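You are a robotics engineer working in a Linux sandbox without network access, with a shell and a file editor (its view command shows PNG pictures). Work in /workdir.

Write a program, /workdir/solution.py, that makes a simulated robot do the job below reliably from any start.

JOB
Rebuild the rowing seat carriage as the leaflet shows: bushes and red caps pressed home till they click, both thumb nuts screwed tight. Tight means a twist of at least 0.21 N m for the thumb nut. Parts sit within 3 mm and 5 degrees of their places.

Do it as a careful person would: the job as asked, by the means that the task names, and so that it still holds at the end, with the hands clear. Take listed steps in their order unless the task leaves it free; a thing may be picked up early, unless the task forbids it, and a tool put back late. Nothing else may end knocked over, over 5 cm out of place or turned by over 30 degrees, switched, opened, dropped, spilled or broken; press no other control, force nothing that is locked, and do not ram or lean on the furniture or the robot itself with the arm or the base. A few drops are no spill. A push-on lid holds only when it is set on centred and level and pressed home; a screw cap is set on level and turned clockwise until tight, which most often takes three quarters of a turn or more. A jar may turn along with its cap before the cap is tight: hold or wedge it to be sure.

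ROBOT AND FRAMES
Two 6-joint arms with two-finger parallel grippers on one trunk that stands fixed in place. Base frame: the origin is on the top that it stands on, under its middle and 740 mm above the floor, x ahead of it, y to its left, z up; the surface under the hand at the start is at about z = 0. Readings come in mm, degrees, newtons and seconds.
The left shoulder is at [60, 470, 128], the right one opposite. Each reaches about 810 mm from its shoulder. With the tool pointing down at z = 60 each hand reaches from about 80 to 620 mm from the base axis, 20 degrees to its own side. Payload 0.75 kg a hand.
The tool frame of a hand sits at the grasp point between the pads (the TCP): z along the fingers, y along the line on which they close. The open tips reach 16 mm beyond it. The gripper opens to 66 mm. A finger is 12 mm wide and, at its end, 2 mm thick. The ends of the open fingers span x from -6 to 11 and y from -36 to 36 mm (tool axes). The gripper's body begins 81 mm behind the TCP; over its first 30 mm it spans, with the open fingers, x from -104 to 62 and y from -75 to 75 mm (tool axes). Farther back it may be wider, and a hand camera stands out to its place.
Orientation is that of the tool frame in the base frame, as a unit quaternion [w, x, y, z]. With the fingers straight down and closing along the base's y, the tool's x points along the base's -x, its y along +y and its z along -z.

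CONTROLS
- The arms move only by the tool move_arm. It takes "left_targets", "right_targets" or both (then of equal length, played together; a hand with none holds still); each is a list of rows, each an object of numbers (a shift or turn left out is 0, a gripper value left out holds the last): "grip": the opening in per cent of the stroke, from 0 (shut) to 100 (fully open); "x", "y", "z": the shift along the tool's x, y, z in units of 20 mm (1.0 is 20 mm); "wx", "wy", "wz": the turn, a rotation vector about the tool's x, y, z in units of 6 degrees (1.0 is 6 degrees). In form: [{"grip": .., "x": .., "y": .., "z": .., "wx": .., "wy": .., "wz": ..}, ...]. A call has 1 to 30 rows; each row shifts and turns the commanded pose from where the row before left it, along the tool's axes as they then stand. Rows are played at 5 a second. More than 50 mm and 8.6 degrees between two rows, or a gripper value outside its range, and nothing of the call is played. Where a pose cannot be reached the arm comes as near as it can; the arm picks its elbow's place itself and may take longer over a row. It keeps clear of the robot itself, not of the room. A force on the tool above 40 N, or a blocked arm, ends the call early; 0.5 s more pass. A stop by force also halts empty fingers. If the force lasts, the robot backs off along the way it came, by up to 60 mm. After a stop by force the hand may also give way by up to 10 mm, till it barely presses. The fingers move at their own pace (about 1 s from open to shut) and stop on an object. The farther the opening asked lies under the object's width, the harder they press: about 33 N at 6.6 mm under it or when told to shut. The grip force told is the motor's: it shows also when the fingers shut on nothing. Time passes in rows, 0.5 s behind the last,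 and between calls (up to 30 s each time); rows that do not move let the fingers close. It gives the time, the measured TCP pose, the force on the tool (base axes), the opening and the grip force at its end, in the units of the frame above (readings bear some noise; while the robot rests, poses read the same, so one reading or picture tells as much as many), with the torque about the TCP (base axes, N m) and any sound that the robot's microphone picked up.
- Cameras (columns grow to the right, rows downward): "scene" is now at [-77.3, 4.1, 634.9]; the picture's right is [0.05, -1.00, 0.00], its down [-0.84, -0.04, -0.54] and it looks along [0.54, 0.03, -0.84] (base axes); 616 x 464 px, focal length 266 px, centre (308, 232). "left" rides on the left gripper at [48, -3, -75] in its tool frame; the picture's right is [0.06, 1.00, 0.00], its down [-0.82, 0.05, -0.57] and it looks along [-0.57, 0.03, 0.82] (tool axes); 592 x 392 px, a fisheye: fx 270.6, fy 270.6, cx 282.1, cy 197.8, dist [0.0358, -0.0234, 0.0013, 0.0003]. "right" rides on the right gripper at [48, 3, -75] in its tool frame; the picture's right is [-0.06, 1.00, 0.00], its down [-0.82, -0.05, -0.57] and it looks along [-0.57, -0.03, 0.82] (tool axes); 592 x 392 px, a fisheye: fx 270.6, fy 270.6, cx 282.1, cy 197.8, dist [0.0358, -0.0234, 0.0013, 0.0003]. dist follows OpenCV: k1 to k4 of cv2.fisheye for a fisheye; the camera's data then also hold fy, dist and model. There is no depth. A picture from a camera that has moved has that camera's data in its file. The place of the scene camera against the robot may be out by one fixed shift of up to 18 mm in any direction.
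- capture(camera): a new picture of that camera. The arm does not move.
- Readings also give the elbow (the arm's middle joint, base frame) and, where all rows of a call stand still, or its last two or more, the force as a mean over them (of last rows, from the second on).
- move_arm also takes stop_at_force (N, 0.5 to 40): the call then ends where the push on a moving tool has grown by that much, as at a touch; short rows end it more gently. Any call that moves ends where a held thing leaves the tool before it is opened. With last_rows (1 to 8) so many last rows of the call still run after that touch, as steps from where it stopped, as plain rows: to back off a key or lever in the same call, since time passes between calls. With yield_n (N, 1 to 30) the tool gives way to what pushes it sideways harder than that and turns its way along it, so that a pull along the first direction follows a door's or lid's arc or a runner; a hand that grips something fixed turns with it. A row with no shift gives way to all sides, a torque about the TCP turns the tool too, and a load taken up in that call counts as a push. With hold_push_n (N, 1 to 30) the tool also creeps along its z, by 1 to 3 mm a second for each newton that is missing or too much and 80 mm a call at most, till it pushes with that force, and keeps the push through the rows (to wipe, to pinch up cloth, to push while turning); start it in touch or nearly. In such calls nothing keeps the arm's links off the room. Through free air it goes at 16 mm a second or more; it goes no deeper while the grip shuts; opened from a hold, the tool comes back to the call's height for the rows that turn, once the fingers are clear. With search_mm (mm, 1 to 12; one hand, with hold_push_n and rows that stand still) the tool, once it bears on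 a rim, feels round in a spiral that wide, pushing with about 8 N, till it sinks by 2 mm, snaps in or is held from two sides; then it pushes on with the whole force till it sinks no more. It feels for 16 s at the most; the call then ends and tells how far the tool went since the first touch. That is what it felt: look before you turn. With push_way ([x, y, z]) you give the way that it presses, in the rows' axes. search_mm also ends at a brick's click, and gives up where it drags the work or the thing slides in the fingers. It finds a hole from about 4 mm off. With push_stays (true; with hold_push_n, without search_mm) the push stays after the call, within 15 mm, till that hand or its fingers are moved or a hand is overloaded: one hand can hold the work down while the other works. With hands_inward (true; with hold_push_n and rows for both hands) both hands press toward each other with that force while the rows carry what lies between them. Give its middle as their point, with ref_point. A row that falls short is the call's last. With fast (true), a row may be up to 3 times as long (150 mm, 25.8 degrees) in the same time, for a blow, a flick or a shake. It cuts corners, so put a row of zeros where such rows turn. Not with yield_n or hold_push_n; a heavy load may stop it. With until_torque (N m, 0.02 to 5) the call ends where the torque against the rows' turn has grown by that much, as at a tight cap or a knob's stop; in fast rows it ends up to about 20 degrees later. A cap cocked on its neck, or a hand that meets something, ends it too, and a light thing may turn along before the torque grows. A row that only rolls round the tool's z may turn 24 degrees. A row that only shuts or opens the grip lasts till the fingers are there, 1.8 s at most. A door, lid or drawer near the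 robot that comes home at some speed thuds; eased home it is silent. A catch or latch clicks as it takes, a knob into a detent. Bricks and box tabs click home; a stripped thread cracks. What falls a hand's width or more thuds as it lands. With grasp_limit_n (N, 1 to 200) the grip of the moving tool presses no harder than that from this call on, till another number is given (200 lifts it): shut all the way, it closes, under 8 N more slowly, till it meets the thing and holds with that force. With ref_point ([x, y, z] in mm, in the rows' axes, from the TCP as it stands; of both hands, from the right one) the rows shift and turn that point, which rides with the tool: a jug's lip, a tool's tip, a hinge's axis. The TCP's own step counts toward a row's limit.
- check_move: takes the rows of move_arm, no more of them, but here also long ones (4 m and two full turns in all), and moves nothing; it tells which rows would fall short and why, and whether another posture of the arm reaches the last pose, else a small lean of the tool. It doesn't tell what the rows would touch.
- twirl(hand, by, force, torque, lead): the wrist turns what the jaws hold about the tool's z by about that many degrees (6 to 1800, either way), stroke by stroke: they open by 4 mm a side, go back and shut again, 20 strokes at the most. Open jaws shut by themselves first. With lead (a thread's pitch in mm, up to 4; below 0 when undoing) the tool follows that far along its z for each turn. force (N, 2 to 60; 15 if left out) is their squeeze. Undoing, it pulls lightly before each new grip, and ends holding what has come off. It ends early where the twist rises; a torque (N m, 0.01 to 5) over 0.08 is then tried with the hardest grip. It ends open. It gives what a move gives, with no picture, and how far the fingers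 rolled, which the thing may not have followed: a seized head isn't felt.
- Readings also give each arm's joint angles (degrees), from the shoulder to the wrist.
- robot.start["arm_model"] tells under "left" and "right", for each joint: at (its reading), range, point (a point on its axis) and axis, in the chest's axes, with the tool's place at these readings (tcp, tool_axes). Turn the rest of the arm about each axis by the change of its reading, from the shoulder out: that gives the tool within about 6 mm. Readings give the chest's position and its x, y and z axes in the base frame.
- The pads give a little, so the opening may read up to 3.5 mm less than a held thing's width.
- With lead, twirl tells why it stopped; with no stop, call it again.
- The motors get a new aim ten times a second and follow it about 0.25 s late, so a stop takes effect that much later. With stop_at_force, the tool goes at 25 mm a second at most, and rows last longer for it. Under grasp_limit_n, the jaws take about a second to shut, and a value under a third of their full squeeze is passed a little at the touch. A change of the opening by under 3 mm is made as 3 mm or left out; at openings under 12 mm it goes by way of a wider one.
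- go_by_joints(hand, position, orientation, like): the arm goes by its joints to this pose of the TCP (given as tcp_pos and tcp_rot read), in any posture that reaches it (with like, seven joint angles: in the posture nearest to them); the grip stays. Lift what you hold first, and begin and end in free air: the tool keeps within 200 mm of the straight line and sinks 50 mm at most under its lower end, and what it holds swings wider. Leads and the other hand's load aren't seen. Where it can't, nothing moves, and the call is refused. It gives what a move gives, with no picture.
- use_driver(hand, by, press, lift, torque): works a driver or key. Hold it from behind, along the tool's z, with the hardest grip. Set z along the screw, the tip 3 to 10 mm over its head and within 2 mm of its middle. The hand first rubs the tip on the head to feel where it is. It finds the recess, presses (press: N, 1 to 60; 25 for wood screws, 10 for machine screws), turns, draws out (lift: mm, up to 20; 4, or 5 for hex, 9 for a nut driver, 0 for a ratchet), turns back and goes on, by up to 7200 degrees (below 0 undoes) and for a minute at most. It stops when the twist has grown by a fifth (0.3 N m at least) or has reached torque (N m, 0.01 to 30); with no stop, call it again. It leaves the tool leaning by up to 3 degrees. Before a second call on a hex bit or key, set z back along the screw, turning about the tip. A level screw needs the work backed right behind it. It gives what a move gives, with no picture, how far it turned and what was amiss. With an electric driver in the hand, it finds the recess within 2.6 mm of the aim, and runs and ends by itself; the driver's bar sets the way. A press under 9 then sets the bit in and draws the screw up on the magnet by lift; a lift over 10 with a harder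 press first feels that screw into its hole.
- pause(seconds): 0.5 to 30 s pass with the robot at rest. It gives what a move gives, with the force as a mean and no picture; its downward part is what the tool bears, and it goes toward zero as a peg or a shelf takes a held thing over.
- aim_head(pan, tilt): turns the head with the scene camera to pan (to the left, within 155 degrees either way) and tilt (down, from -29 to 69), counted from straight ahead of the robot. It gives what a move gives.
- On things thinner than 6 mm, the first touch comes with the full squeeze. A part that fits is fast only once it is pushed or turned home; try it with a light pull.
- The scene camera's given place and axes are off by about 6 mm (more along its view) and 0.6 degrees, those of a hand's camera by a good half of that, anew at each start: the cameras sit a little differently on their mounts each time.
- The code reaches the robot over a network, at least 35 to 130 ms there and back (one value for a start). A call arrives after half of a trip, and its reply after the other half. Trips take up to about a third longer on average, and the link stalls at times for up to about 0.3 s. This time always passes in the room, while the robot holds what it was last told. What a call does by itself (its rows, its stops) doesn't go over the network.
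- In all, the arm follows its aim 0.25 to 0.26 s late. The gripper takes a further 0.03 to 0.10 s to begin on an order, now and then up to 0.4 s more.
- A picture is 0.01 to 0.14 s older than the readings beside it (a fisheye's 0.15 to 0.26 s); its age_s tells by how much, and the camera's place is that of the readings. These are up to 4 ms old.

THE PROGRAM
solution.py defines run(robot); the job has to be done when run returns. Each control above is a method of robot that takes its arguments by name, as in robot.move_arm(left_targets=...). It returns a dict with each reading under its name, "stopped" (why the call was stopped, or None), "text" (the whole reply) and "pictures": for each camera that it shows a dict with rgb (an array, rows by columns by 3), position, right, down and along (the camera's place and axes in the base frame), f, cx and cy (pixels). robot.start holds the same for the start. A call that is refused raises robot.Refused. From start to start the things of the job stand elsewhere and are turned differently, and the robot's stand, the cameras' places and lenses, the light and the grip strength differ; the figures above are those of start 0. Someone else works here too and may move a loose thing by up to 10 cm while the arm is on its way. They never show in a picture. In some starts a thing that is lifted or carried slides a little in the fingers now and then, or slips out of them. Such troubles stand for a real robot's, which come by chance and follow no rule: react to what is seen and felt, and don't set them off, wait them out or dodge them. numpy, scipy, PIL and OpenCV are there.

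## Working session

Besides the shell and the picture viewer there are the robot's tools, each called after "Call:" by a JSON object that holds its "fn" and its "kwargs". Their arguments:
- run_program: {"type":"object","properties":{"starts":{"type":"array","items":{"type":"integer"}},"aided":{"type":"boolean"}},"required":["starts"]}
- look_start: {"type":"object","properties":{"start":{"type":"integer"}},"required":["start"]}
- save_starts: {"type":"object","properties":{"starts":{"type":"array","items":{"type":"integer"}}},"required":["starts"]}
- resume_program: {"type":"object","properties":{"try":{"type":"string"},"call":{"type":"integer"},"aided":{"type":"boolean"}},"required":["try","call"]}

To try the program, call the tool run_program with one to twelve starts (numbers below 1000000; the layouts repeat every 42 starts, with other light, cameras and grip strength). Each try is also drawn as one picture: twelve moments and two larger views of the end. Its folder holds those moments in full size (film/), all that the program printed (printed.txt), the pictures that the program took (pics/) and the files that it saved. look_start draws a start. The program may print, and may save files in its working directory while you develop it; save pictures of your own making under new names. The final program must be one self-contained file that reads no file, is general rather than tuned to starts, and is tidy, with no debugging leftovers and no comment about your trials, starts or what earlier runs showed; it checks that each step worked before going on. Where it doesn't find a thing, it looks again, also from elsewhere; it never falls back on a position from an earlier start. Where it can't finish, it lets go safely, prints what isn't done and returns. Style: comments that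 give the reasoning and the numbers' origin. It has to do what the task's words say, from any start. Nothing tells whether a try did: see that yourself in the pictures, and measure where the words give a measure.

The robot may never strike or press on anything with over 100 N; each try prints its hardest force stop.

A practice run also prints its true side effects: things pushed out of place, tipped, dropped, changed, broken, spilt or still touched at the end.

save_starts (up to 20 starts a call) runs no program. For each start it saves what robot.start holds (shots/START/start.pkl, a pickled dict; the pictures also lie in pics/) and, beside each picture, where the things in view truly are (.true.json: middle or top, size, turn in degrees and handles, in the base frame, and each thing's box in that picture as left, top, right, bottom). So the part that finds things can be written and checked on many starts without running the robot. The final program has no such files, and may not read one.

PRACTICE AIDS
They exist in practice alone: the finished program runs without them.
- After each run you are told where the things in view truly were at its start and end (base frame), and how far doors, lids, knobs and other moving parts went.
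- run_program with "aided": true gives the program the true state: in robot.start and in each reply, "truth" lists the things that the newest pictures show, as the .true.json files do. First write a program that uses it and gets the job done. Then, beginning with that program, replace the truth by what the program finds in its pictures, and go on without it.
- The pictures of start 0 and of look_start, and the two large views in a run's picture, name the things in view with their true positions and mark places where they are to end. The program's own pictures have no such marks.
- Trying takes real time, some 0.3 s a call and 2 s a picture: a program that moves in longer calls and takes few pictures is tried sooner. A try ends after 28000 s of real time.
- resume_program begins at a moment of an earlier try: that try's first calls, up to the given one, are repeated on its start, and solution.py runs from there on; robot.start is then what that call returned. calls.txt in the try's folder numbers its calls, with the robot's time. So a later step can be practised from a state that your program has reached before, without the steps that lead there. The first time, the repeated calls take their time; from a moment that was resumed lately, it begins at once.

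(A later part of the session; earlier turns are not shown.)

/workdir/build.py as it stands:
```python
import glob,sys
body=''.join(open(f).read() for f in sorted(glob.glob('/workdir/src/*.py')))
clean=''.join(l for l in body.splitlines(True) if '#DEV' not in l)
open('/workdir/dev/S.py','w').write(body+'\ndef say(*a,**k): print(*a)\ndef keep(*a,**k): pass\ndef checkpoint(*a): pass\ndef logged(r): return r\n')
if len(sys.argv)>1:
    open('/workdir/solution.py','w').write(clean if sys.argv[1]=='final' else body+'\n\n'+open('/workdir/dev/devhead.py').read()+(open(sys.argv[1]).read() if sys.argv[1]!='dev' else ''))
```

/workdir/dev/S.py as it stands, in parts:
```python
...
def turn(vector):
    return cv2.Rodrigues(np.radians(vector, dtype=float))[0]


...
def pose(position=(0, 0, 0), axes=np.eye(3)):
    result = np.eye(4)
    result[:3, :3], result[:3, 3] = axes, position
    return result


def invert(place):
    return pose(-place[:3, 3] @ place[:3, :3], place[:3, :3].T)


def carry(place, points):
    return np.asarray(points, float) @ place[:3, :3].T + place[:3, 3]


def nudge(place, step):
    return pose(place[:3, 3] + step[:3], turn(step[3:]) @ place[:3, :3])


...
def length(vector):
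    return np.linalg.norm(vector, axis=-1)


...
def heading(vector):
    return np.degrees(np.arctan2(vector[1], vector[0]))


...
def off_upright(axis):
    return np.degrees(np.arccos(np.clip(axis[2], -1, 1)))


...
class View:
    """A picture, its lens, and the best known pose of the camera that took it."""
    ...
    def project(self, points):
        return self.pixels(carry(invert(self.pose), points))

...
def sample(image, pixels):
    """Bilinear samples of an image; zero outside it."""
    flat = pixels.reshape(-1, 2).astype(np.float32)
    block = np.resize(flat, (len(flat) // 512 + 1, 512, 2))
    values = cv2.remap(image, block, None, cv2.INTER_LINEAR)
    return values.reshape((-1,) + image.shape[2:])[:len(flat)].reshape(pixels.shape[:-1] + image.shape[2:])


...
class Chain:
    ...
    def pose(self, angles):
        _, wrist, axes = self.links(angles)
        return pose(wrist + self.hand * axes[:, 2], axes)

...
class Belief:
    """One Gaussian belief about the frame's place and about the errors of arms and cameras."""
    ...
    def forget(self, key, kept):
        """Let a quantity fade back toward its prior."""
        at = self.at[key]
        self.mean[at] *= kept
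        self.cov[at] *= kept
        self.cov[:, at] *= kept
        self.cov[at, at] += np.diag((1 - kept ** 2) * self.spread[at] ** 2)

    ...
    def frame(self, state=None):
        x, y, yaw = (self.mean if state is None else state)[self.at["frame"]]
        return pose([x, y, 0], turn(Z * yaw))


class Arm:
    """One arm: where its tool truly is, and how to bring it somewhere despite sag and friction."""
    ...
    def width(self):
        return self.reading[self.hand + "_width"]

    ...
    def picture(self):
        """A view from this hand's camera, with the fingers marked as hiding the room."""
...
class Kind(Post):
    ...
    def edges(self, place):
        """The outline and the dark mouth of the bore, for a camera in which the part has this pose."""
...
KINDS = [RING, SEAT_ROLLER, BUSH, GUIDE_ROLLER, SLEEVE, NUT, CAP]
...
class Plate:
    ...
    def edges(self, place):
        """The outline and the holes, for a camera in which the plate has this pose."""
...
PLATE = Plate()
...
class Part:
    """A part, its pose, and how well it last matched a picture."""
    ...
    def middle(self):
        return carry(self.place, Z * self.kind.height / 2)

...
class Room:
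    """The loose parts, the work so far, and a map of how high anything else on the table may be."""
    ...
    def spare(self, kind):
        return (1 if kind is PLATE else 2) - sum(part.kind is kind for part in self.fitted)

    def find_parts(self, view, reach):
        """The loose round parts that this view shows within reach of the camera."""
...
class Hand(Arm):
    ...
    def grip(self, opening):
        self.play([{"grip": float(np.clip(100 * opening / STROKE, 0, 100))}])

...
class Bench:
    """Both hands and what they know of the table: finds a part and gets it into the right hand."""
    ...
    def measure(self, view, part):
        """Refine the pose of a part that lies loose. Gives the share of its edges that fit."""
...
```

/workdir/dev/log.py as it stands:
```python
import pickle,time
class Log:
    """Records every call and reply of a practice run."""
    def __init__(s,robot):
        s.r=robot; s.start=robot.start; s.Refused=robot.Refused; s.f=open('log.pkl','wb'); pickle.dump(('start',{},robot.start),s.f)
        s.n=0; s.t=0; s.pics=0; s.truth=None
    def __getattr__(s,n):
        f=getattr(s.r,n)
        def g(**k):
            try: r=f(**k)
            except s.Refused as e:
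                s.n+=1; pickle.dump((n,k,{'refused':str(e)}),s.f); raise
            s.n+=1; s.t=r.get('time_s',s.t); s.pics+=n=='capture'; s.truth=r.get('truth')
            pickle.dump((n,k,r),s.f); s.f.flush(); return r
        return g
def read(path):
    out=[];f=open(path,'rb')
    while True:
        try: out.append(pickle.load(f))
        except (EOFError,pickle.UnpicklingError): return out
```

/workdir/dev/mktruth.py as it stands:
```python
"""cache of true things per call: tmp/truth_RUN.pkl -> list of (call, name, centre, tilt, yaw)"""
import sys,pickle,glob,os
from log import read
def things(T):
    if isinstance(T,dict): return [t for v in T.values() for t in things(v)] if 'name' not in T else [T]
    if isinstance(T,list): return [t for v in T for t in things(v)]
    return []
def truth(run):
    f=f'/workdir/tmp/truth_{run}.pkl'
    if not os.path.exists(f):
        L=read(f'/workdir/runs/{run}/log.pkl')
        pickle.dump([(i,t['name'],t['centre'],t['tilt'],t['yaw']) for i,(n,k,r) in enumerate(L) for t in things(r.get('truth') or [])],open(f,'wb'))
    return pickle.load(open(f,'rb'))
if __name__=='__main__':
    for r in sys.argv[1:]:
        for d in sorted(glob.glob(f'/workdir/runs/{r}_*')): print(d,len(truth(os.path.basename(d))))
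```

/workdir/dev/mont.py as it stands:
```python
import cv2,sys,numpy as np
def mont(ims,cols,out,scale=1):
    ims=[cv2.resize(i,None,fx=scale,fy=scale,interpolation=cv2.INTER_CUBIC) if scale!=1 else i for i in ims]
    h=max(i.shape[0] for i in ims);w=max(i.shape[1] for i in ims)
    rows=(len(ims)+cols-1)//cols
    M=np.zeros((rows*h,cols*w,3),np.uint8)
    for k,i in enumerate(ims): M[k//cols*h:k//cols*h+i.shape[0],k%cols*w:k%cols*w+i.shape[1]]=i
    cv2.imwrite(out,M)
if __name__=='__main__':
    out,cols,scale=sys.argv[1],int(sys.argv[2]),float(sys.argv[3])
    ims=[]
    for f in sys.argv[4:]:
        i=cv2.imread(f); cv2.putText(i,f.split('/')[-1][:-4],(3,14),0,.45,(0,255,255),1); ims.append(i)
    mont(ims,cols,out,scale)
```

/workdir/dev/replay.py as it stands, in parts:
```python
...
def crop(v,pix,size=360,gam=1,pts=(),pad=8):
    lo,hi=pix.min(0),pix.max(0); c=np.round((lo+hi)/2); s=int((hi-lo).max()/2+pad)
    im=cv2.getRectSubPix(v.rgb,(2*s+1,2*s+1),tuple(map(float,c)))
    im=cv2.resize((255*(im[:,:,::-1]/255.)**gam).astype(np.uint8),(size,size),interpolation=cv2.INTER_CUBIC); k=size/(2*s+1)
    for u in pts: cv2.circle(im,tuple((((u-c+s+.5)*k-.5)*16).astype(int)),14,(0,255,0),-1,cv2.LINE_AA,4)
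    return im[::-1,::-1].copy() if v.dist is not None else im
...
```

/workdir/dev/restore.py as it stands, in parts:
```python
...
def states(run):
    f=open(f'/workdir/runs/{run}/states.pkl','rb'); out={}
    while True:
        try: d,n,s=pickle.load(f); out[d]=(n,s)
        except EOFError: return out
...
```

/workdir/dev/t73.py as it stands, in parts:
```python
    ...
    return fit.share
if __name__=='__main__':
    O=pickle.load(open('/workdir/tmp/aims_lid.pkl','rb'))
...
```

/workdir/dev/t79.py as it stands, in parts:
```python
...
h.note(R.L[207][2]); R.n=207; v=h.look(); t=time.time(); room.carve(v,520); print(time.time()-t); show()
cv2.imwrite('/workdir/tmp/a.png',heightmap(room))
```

```bash
cd /workdir/dev; python3 - <<'E'
from log import read
L=read('/workdir/runs/024_start36/log.pkl'); r=L[442][2]; print(r.keys()); T=r['truth']; print(type(T)); print(T if not isinstance(T,dict) else {k:str(v)[:1500] for k,v in T.items()})
E
cat t72.py
```

```text
dict_keys(['stopped', 'text', 'taken', 'truth', 'pictures'])
<class 'list'>
[{'name': 'side plate', 'centre': [266.0, -131.0, 102.0], 'size': [190.0, 118.0, 22.0], 'yaw': -90.0, 'tilt': 0, 'foot_top_z': [91.0, 113.0]}, {'name': 'seat roller', 'centre': [280.0, -60.0, 61.0], 'size': [46.0, 46.0, 50.0], 'yaw': -11.0, 'tilt': 0, 'foot_top_z': [36.0, 86.0]}, {'name': 'guide roller', 'centre': [230.0, -167.0, 39.0], 'size': [31.0, 31.0, 22.0], 'yaw': 7.0, 'tilt': 0, 'foot_top_z': [28.0, 50.0]}, {'name': 'spacer sleeve', 'centre': [230.0, -167.0, 70.0], 'size': [16.0, 16.0, 40.0], 'yaw': -161.0, 'tilt': 0, 'foot_top_z': [50.0, 90.0]}, {'name': 'guide roller', 'centre': [230.0, -94.0, 39.0], 'size': [31.0, 31.0, 22.0], 'yaw': 132.0, 'tilt': 0, 'foot_top_z': [28.0, 50.0]}, {'name': 'thumb nut', 'centre': [280.0, -60.0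, 107.0], 'size': [30.0, 30.0, 25.0], 'yaw': 30.0, 'tilt': 0, 'foot_top_z': [95.0, 120.0]}, {'name': 'push cap', 'centre': [393.0, -194.0, 8.0], 'size': [18.0, 18.0, 16.0], 'yaw': -25.0, 'tilt': 0, 'foot_top_z': [0.0, 16.0]}, {'name': 'bronze bush', 'centre': [280.0, -60.0, 82.0], 'size': [28.0, 28.0, 16.0], 'yaw': 160.0, 'tilt': 0, 'foot_top_z': [74.0, 90.0]}, {'name': 'thumb nut', 'centre': [171.0, -151.0, 13.0], 'size': [30.0, 30.0, 25.0], 'yaw': -175.0, 'tilt': 180, 'foot_top_z': [0.0, 25.0]}, {'name': 'push cap', 'centre': [173.0, -390.0, 8.0], 'size': [18.0, 18.0, 16.0], 'yaw': 55.0, 'tilt': 0, 'foot_top_z': [0.0, 16.0]}, {'name': 'carriage frame', 'centre': [267.0, -130.0, 55.0], 'size': [190.0, 118.0, 98.0], 'yaw': -90.0, 'tilt': 0, 'foot_top_z': [6.0, 105.0]}, {'name': 'green plate', 'centre': [355.0, 514.0, 65.0], 'size': [105.0, 105.0, 10.0], 'yaw': -97.0, 'tilt': 90, 'foot_top_z': [12.0, 117.0]}, {'name': 'yellow plate', 'centre': [355.0, 422.0, 59.0], 'size': [93.0, 93.0, 11.0], 'yaw': 93.0, 'tilt': 90, 'foot_top_z': [12.0, 105.0]}, {'name': 'dumbbell bar', 'centre': [205.0, 680.0, 92.0], 'size': [292.0, 44.0, 44.0], 'yaw': -90.0, 'tilt': 0, 'foot_top_z': [70.0, 114.0]}, {'name': 'rubber washer', 'centre': [355.0, 468.0, 36.0], 'size': [48.0, 48.0, 5.0], 'yaw': 90.0, 'tilt': 90, 'foot_top_z': [12.0, 60.0]}, {'name': 'white plate', 'centre': [355.0, 560.0, 48.0], 'size': [72.0, 72.0, 9.0], 'yaw': -90.0, 'tilt': 90, 'foot_top_z': [12.0, 84.0]}]
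"""cache the first aiming look of each step: view, belief, arm angles, load, truth"""
import re,glob,os,sys,pickle
from replay import *
from mktruth import truth
out=[]
for d in sorted(g for r in sys.argv[1:] for g in glob.glob(f'/workdir/runs/{r}_start*')):
    run=os.path.basename(d); T=truth(run); N=open(d+'/notes.txt').read().splitlines()
    L=read(d+'/log.pkl'); K=read(d+'/kept.pkl'); ST={s[0]:s for s in read(d+'/states.pkl')}
    fr=[t for t in T if 'frame' in t[1]]; step=None; done=set()
    for i,l in enumerate(N):
        m=re.search(r'STEP (\d+)',l)
        if m: step=int(m[1])
        if step is None or 'frame right' not in l: continue
        if step in done: continue
        done.add(step)
        if ' load ' not in N[i-1]: continue
        n=int(re.match(r'\[(\d+)',l)[1]); st=STEPS[step]
        kf=[k for k in K if k['tag']=='frame' and k['n']==n]; kp=[k for k in K if k['tag']=='part' and k['n']==n]
        f=[t for t in fr if t[0]<=n][-1]; F=pose([*f[2][:2],0],turn(Z*(f[4]+90))); pin=carry(F,[st.pin.x,st.pin.y,0])
        c=[t for t in T if t[0] in(n-1,n) and t[1]==st.kind.name and t[2][2]>110]
        if not c or not kf or not kp: continue
        c=min(c,key=lambda t:length(np.array(t[2][:2])-pin[:2]))
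        pic=dict(L[n][2]['pictures']['right']); pic['rgb']=cv2.imencode('.png',np.asarray(pic['rgb']))[1]
        start={k:v for k,v in L[0][2].items() if k not in('truth','pictures')}; p0=dict(L[0][2]['pictures']['right']); p0['rgb']=np.zeros((4,4,3),np.uint8); start['pictures']={'right':p0}
        out.append(dict(run=run,step=step,n=n,pic=pic,start=start,mean=ST[step][2]['mean'],cov=ST[step][2]['cov'],kf=kf[0],load=max(kp,key=lambda k:k['share']),true=carry(invert(F),c[2]),width=[x[2] for x in L[:n] if 'right_width' in x[2]][-1]['right_width']))
    print(run,len(out),flush=True)
pickle.dump([o for o in out if o['step']>10],open('/workdir/tmp/aims_lid.pkl','wb'))
pickle.dump([o for o in out if o['step']<=10 and o['run'][:3]=='024'],open('/workdir/tmp/aims_deck.pkl','wb'))
```

```bash
cd /workdir/dev; cat > t80.py <<'E'
"""cache the views that show a fallen part at rest"""
import glob,os,sys,pickle
from replay import *
K={k.name:k for k in KINDS}
out=[]
for d in sorted(g for r in sys.argv[1:] for g in glob.glob(f'/workdir/runs/{r}_start*')):
    run=os.path.basename(d); L=read(d+'/log.pkl'); ST=read(d+'/states.pkl')
    if not ST or not L[0][2].get('truth'): continue
    class R: start=L[0][2]
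    b=Belief(); arms={h:Arm(R,h,b) for h in('left','right')}
    if len(ST[0][2]['mean'])!=len(b.mean): print('old',run); continue
    seen=set(); width={'left':66,'right':66}; grip={'left':0,'right':0}; fr=None; count={}
    for n,(name,k,r) in enumerate(L):
        for h in width: width[h]=r.get(h+'_width',width[h]); grip[h]=r.get(h+'_grip_force',grip[h])
        fr=next((t for t in r.get('truth') or [] if 'frame' in t['name']),fr)
        st=[s for s in ST if s[1]<=n]
        if name!='capture' or not st: continue
        cam=k['camera']; s=st[-1][2]; b.mean=s['mean'].copy()
        if cam!='scene' and grip[cam]>5: continue
        G=b.frame()@invert(pose([*fr['centre'][:2],0],turn(Z*(fr['yaw']+90))))
        if abs(heading(G[:3,0]))>20: G=b.frame()@invert(pose([*fr['centre'][:2],0],turn(Z*(fr['yaw']-90))))
        things=[dict(t,middle=carry(G,t['centre'])) for t in r['truth'] if t['name'] in K]
        pic=r['pictures'][cam]
        if cam=='scene': v=View(pic); v.pose=nudge(v.pose,b.mean[b.at['scene']])
        else:
            a=arms[cam]; a.reading={cam+'_width':width[cam]}
            class C:
                def capture(s,camera): return r
            a.robot=C(); b.forget((cam,'drift'),0.); v=a.picture()
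        fallen=[t for t in things if t['tilt']>20 and not(K[t['name']].reversible and t['tilt']>160) and (cam=='scene' or length(t['middle']-v.pose[:3,3])<320)
                and sample(v.usable,v.project(t['middle'][None]))[0]>.9]
        key=(tuple(tuple((t['middle']/5).round()) for t in fallen),tuple((v.pose[:3,3]/12).round()))
        if not fallen or key in seen: continue
        seen.add(key)
        c=(key[0],cam=='scene'); count[c]=count.get(c,0)+1
        if count[c]>(1 if cam=='scene' else 10): continue
        p=dict(pic); p['rgb']=cv2.imencode('.png',np.asarray(p['rgb']))[1]
        out.append(dict(run=run,n=n,cam=cam,pic=p,pose=v.pose,usable=np.packbits(v.usable>0),things=things,fallen=fallen,mean=s['mean'],fitted=s['fitted'],width=width.get(cam)))
    print(run,len(out),sorted({(t['name'],tuple(t['centre']),t['tilt']) for o in out if o['run']==run for t in o['fallen']}),flush=True)
pickle.dump(out,open('/workdir/tmp/fallen.pkl','wb'))
E
time python3 t80.py 016 017 018 019 020 021 022 023 024 | cut -c1-900
```

```text
Traceback (most recent call last):
  File "/workdir/dev/t80.py", line 7, in <module>
    run=os.path.basename(d); L=read(d+'/log.pkl'); ST=read(d+'/states.pkl')
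                               ~~~~^^^^^^^^^^^^^^
  File "/workdir/dev/log.py", line 17, in read
    out=[];f=open(path,'rb')
             ~~~~^^^^^^^^^^^
FileNotFoundError: [Errno 2] No such file or directory: '/workdir/runs/016_start0/log.pkl'

real	0m0.487s
user	0m0.558s
sys	0m0.086s
```

```bash
cd /workdir/dev; ls ../runs/*/log.pkl | sed 's/_start.*//' | uniq -c | tr '\n' ' '; sed -i "s|    run=os.path.basename(d); L=read|    if not os.path.exists(d+'/log.pkl'): continue\n    run=os.path.basename(d); L=read|" t80.py; time python3 t80.py 016 017 018 019 020 021 022 023 024 | cut -c1-900
```

```text
      4 ../runs/008       1 ../runs/009      10 ../runs/020       1 ../runs/021       1 ../runs/022      12 ../runs/023      12 ../runs/024 020_start10 0 []
020_start11 8 [('seat roller', (141.0, -194.0, 24.0), 90), ('seat roller', (224.0, 115.0, 24.0), 90)]
020_start12 34 [('thumb nut', (122.0, -124.0, 13.0), 66), ('thumb nut', (215.0, -242.0, 13.0), 180), ('thumb nut', (313.0, -153.0, 110.0), 166), ('thumb nut', (321.0, -206.0, 13.0), 180)]
020_start13 40 [('seat roller', (156.0, 58.0, 24.0), 90)]
020_start14 40 []
020_start15 40 []
020_start16 40 []
020_start17 40 []
020_start18 40 []
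020_start19 65 [('seat roller', (10.0, -160.0, 24.0), 90), ('seat roller', (138.0, -159.0, 48.0), 90), ('seat roller', (139.0, -43.0, 25.0), 180), ('seat roller', (180.0, 15.0, 23.0), 90)]
023_start20 115 [('bronze bush', (73.0, -140.0, 11.0), 69), ('bronze bush', (365.0, 4.0, 36.0), 180), ('bronze bush', (463.0, 5.0, 8.0), 180), ('push cap', (57.0, -32.0, 9.0), 90), ('push cap', (58.0, -32.0, 9.0), 90), ('push cap', (139.0, 67.0, 9.0), 90), ('push cap', (140.0, 67.0, 9.0), 90), ('push cap', (140.0, 71.0, 9.0), 90), ('push cap', (141.0, 66.0, 9.0), 90), ('push cap', (141.0, 71.0, 9.0), 90), ('push cap', (142.0, 67.0, 9.0), 90), ('thumb nut', (323.0, 107.0, 14.0), 65)]
023_start21 143 [('guide roller', (226.0, 465.0, 302.0), 92), ('push cap', (263.0, -35.0, 104.0), 90), ('push cap', (264.0, -35.0, 104.0), 90), ('push cap', (266.0, -34.0, 104.0), 90), ('push cap', (268.0, -34.0, 104.0), 90), ('push cap', (269.0, -34.0, 104.0), 90), ('thumb nut', (249.0, -297.0, 15.0), 90)]
023_start22 154 [('bronze bush', (421.0, -80.0, 12.0), 68)]
023_start23 176 [('bronze bush', (60.0, -135.0, 12.0), 68), ('bronze bush', (356.0, -64.0, 12.0), 68), ('push cap', (152.0, -11.0, 35.0), 172), ('spacer sleeve', (381.0, 217.0, 8.0), 90)]
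023_start24 179 [('spacer ring', (331.0, -9.0, 91.0), 21)]
023_start25 199 [('bronze bush', (64.0, -178.0, 12.0), 68), ('seat roller', (76.0, -181.0, 24.0), 90), ('seat roller', (76.0, -179.0, 25.0), 180), ('seat roller', (94.0, -201.0, 24.0), 90), ('seat roller', (351.0, -239.0, 23.0), 90)]
023_start26 217 [('seat roller', (89.0, 113.0, 23.0), 90), ('seat roller', (422.0, -89.0, 24.0), 90)]
023_start27 221 [('bronze bush', (493.0, -114.0, 8.0), 180)]
023_start28 239 [('push cap', (136.0, -266.0, 9.0), 90), ('push cap', (266.0, -479.0, 9.0), 90), ('seat roller', (139.0, -100.0, 24.0), 90)]
023_start29 271 [('bronze bush', (143.0, -59.0, 11.0), 69), ('bronze bush', (423.0, -226.0, 8.0), 180), ('seat roller', (60.0, -154.0, 24.0), 90), ('seat roller', (60.0, -141.0, 24.0), 90), ('seat roller', (118.0, -15.0, 24.0), 90), ('thumb nut', (147.0, -175.0, 15.0), 90), ('thumb nut', (204.0, -235.0, 13.0), 180)]
023_start30 322 [('bronze bush', (134.0, 64.0, 8.0), 180), ('bronze bush', (138.0, -63.0, 12.0), 68), ('push cap', (138.0, -97.0, 9.0), 90), ('push cap', (188.0, -261.0, 8.0), 180), ('push cap', (268.0, -33.0, 103.0), 172), ('push cap', (270.0, -36.0, 103.0), 177), ('push cap', (270.0, -36.0, 104.0), 141), ('push cap', (270.0, -35.0, 103.0), 172), ('push cap', (291.0, -104.0, 103.0), 172), ('push cap', (292.0, -99.0, 104.0), 90), ('push cap', (293.0, -295.0, 8.0), 180), ('push cap', (313.0, -99.0, 104.0), 90), ('thumb nut', (34.0, -160.0, 14.0), 65), ('thumb nut', (139.0, -115.0, 15.0), 90)]
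023_start31 340 [('spacer ring', (362.0, 40.0, 11.0), 90)]
024_start25 340 []
024_start27 353 [('thumb nut', (348.0, -5.0, 108.0), 66), ('thumb nut', (357.0, -2.0, 108.0), 65), ('thumb nut', (358.0, -3.0, 108.0), 65), ('thumb nut', (358.0, -2.0, 108.0), 65)]
024_start32 364 [('push cap', (142.0, -57.0, 9.0), 90), ('push cap', (143.0, -60.0, 9.0), 90), ('push cap', (268.0, -34.0, 104.0), 90)]
024_start33 385 [('push cap', (26.0, -157.0, 9.0), 90), ('push cap', (169.0, -42.0, 107.0), 46), ('push cap', (169.0, -34.0, 104.0), 90), ('push cap', (169.0, -27.0, 104.0), 90), ('push cap', (170.0, -27.0, 104.0), 90), ('push cap', (186.0, -34.0, 104.0), 88), ('push cap', (187.0, -33.0, 104.0), 89), ('push cap', (203.0, -42.0, 104.0), 90)]
024_start34 385 []
024_start35 385 []
024_start36 413 [('thumb nut', (77.0, -138.0, 13.0), 180), ('thumb nut', (79.0, -141.0, 15.0), 90), ('thumb nut', (171.0, -151.0, 13.0), 180)]
024_start37 413 []
024_start38 413 []
024_start39 419 [('push cap', (269.0, -33.0, 104.0), 90)]
024_start40 419 []
024_start41 465 [('seat roller', (194.0, -12.0, 24.0), 90), ('seat roller', (198.0, -37.0, 24.0), 90)]
real	0m42.968s
user	0m37.309s
sys	0m4.683s
```

```bash
cd /workdir/dev; cat > t81.py <<'E'
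import pickle,sys,time,collections
from replay import *
import S
S.say=lambda *a:None; S.keep=lambda *a,**k:None
K={k.name:k for k in KINDS+[PLATE]}
def setup(o):
    p=dict(o['pic']); p['rgb']=cv2.imdecode(p['rgb'],-1); v=View(p); v.pose=o['pose']
    v.usable=np.unpackbits(o['usable'])[:v.usable.size].reshape(v.usable.shape).astype(np.float32)
    b=Belief(); b.mean=o['mean'].copy(); room=Room(b); room.fitted=[Part(K[k],p,sc,c) for k,p,sc,c in o['fitted']]
    room.upset={K[t['name']] for t in o['fallen']}
    bench=Bench.__new__(Bench); bench.room,bench.belief=room,b
    return v,room,bench
def cls(tilt): return 'up' if tilt<25 else 'down' if tilt>155 else 'lies'
def one(o):
    v,room,bench=setup(o); t0=time.time(); seen=room.find_parts(v,320 if o['cam']!='scene' else np.inf); dt=time.time()-t0; res=[]
    for t in o['fallen']:
        kind=K[t['name']]
        if not room.spare(kind) or t['middle'][2]>125: continue
        near=[p for p in seen if p.kind is kind and length(p.middle[:2]-t['middle'][:2])<22]; r=dict(run=o['run'],n=o['n'],kind=kind.name,att=cls(t['tilt']),tilt=t['tilt'],on=t['middle'][2]>30,cam=o['cam'],dist=length(t['middle']-v.pose[:3,3]),dt=dt,true=t['middle'])
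        if near:
            p=max(near,key=lambda p:p.score); r.update(score=p.score,err=length(p.middle-t['middle']),seen=cls(off_upright(p.axis)),place=p.place.copy())
            if o['cam']!='scene' and r['dist']<230:
                t0=time.time(); sh=bench.measure(v,p); r.update(share=sh,err2=p.middle-t['middle'],tilt2=off_upright(p.axis),place2=p.place,dt2=time.time()-t0)
        r['false']=[(round(p.score,2),p.middle.round().tolist(),p.close) for p in seen if p.kind is kind and min(length(p.middle[:2]-u['middle'][:2]) for u in o['things'] if u['name']==kind.name)>22]
        res.append(r)
    return res
def report(R):
    for key in sorted({(r['kind'],r['att'],r['on']) for r in R}):
        for grp in('scene','far','near'):
            X=[r for r in R if (r['kind'],r['att'],r['on'])==key and grp==('scene' if r['cam']=='scene' else 'near' if r['dist']<230 else 'far')]
            if not X: continue
            F=[r for r in X if 'score' in r]; s=f"{key} {grp} n={len(X)} found={len(F)}"
            if F: s+=f" score {np.percentile([r['score'] for r in F],[10,50]).round(2)} att ok {sum(r['seen']==r['att'] for r in F)} err {np.percentile([r['err'] for r in F],[50,90]).round(0)}"
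            M=[r for r in F if 'share' in r]
            if M:
                good=[r for r in M if abs(r['tilt2']-r['tilt'])<15 and length(r['err2'])<9]; acc=lambda r:r['share']>(.6 if 25<r['tilt2']<155 else .45)
                s+=f" | good {len(good)} (accepted {sum(map(acc,good))}) wrong-accepted {sum(map(acc,M))-sum(map(acc,good))} share {np.percentile([r['share'] for r in M],[10,50]).round(2)}"
            print(s)
    for k in sorted({r['kind'] for r in R}):
        f=[x[0] for r in R if r['kind']==k for x in r['false']]; print('false',k,len(f),np.histogram(f,[0,.35,.42,.5,.6,.7,1.1])[0])
    print('time',np.mean([r['dt'] for r in R]),np.mean([r['dt2'] for r in R if 'dt2' in r]))
if __name__=='__main__':
    from multiprocessing import Pool
    O=pickle.load(open('/workdir/tmp/fallen.pkl','rb'))
    O=[dict(o,fallen=[t for t in o['fallen'] if len(sys.argv)<2 or sys.argv[1] in t['name']]) for o in O]; O=[o for o in O if o['fallen']]
    with Pool(2) as P: R=sum(P.map(one,O,4),[])
    pickle.dump(R,open('/workdir/tmp/fallen_res.pkl','wb')); report(R)
E
cd ..; python3 build.py; cd dev; time python3 t81.py
```

```text
('bronze bush', 'down', np.False_) scene n=4 found=4 score [0.89 0.9 ] att ok 2 err [3. 7.]
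('bronze bush', 'down', np.False_) far n=12 found=12 score [0.69 0.85] att ok 5 err [3. 4.]
('bronze bush', 'down', np.False_) near n=10 found=10 score [0.82 0.88] att ok 3 err [4. 5.] | good 10 (accepted 10) wrong-accepted 0 share [0.7  0.81]
('bronze bush', 'down', np.True_) scene n=1 found=0
('bronze bush', 'down', np.True_) far n=5 found=4 score [0.57 0.68] att ok 2 err [6. 7.]
('bronze bush', 'down', np.True_) near n=5 found=4 score [0.61 0.69] att ok 1 err [5. 6.] | good 2 (accepted 2) wrong-accepted 0 share [0.39 0.47]
('bronze bush', 'lies', np.False_) scene n=2 found=2 score [0.9  0.92] att ok 2 err [2. 3.]
('bronze bush', 'lies', np.False_) far n=6 found=6 score [0.72 0.82] att ok 6 err [2. 3.]
('bronze bush', 'lies', np.False_) near n=22 found=22 score [0.87 0.93] att ok 20 err [3. 4.] | good 22 (accepted 21) wrong-accepted 0 share [0.73 0.89]
('push cap', 'down', np.False_) scene n=2 found=2 score [1. 1.] att ok 0 err [5. 5.]
('push cap', 'down', np.False_) far n=2 found=2 score [0.95 0.96] att ok 1 err [3. 3.]
('push cap', 'down', np.False_) near n=4 found=4 score [0.99 0.99] att ok 4 err [3. 3.] | good 4 (accepted 4) wrong-accepted 0 share [0.86 0.89]
('push cap', 'down', np.True_) scene n=4 found=4 score [0.64 0.8 ] att ok 0 err [4. 5.]
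('push cap', 'down', np.True_) far n=4 found=3 score [0.84 0.92] att ok 1 err [1. 3.]
('push cap', 'down', np.True_) near n=20 found=20 score [0.78 0.91] att ok 2 err [3. 4.] | good 16 (accepted 16) wrong-accepted 3 share [0.68 0.76]
('push cap', 'lies', np.False_) scene n=7 found=7 score [0.92 0.95] att ok 1 err [2. 5.]
('push cap', 'lies', np.False_) far n=8 found=8 score [0.52 0.69] att ok 8 err [4. 5.]
('push cap', 'lies', np.False_) near n=28 found=28 score [0.83 0.89] att ok 13 err [4. 7.] | good 25 (accepted 25) wrong-accepted 3 share [0.77 0.91]
('push cap', 'lies', np.True_) scene n=11 found=11 score [0.64 0.85] att ok 10 err [ 4. 14.]
('push cap', 'lies', np.True_) near n=62 found=61 score [0.73 0.86] att ok 32 err [ 3. 16.] | good 44 (accepted 43) wrong-accepted 16 share [0.68 0.79]
('seat roller', 'down', np.False_) near n=6 found=6 score [0.69 0.81] att ok 4 err [3. 3.] | good 6 (accepted 6) wrong-accepted 0 share [0.77 0.78]
('seat roller', 'lies', np.False_) scene n=10 found=8 score [0.71 0.83] att ok 8 err [2. 3.]
('seat roller', 'lies', np.False_) far n=25 found=15 score [0.38 0.46] att ok 15 err [ 5. 15.]
('seat roller', 'lies', np.False_) near n=57 found=55 score [0.44 0.64] att ok 47 err [ 3. 12.] | good 50 (accepted 47) wrong-accepted 1 share [0.58 0.79]
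('seat roller', 'lies', np.True_) scene n=1 found=1 score [0.85 0.85] att ok 1 err [26. 26.]
('seat roller', 'lies', np.True_) far n=7 found=1 score [0.55 0.55] att ok 1 err [32. 32.]
('seat roller', 'lies', np.True_) near n=3 found=2 score [0.5  0.51] att ok 2 err [27. 27.] | good 0 (accepted 0) wrong-accepted 2 share [0.62 0.63]
('spacer ring', 'lies', np.False_) scene n=2 found=2 score [0.97 0.97] att ok 2 err [1. 2.]
('spacer ring', 'lies', np.False_) far n=5 found=5 score [0.64 0.69] att ok 5 err [2. 3.]
('spacer ring', 'lies', np.False_) near n=11 found=11 score [0.49 0.6 ] att ok 9 err [3. 9.] | good 10 (accepted 9) wrong-accepted 0 share [0.55 0.69]
('spacer ring', 'up', np.True_) scene n=1 found=0
('spacer ring', 'up', np.True_) near n=2 found=0
('spacer sleeve', 'lies', np.False_) scene n=1 found=1 score [0.94 0.94] att ok 1 err [5. 5.]
('spacer sleeve', 'lies', np.False_) far n=1 found=1 score [0.89 0.89] att ok 1 err [2. 2.]
('spacer sleeve', 'lies', np.False_) near n=2 found=2 score [0.95 0.95] att ok 2 err [3. 4.] | good 2 (accepted 2) wrong-accepted 0 share [0.74 0.75]
('thumb nut', 'down', np.False_) scene n=3 found=3 score [0.63 0.72] att ok 1 err [5. 5.]
('thumb nut', 'down', np.False_) far n=7 found=6 score [0.57 0.66] att ok 5 err [2. 3.]
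('thumb nut', 'down', np.False_) near n=24 found=24 score [0.5  0.64] att ok 11 err [2. 6.] | good 12 (accepted 12) wrong-accepted 5 share [0.42 0.58]
('thumb nut', 'down', np.True_) scene n=1 found=1 score [0.76 0.76] att ok 0 err [5. 5.]
('thumb nut', 'down', np.True_) near n=8 found=8 score [0.64 0.73] att ok 1 err [5. 8.] | good 0 (accepted 0) wrong-accepted 4 share [0.56 0.59]
('thumb nut', 'lies', np.False_) scene n=4 found=4 score [0.6  0.66] att ok 4 err [ 5. 10.]
('thumb nut', 'lies', np.False_) far n=12 found=12 score [0.44 0.55] att ok 12 err [4. 8.]
('thumb nut', 'lies', np.False_) near n=32 found=32 score [0.53 0.61] att ok 29 err [4. 7.] | good 10 (accepted 9) wrong-accepted 10 share [0.48 0.6 ]
('thumb nut', 'lies', np.True_) scene n=1 found=1 score [0.52 0.52] att ok 1 err [9. 9.]
('thumb nut', 'lies', np.True_) near n=12 found=12 score [0.49 0.65] att ok 10 err [7. 8.] | good 11 (accepted 8) wrong-accepted 1 share [0.46 0.67]
false bronze bush 48 [ 1 17 17  9  4  0]
false push cap 7 [0 0 4 2 1 0]
false seat roller 256 [129  52  28  43   4   0]
false spacer ring 14 [0 4 5 1 3 1]
false spacer sleeve 4 [0 0 0 1 3 0]
false thumb nut 63 [ 2 30 23  4  3  1]
time 0.28603168754661107 1.196371285226258
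real	4m10.283s
user	8m0.354s
sys	0m12.352s
```

```bash
cd /workdir/dev; cat > t82.py <<'E'
from t81 import *
from mont import mont
O={(o['run'],o['n']):o for o in pickle.load(open('/workdir/tmp/fallen.pkl','rb'))}; R=pickle.load(open('/workdir/tmp/fallen_res.pkl','rb'))
X=[r for r in R if eval(sys.argv[1],globals(),r)]; print(len(X)); X=X[::max(1,-(-len(X)//int(sys.argv[2] if len(sys.argv)>2 else 24)))]; ims=[]
for r in X:
    v,room,_=setup(O[r['run'],r['n']]); kind=K[r['kind']]; pts=[]
    place=r.get('place2',r.get('place'))
    if place is not None: pts=v.project(carry(place,kind.edges(invert(v.pose)@place).points))
    im=crop(v,v.project(r['true']+1.3*kind.radius*np.vstack([np.eye(3),-np.eye(3)])),220,.7,pts[::2])
    cv2.putText(im,f"{r['run'][1:3]}_{r['run'][9:]} {r['n']} t{r['tilt']}/{r.get('tilt2',-1):.0f}",(2,12),0,.42,(0,255,255),1); cv2.putText(im,f"sc{r.get('score',0):.2f} sh{r.get('share',0):.2f} e{length(r.get('err2',np.zeros(3))):.0f}",(2,214),0,.45,(0,255,255),1); ims.append(im)
mont(ims,6,'/workdir/tmp/a.png',1)
E
python3 t82.py "kind=='thumb nut' and dist<230 and cam!='scene'" 30
```

```text
76
```

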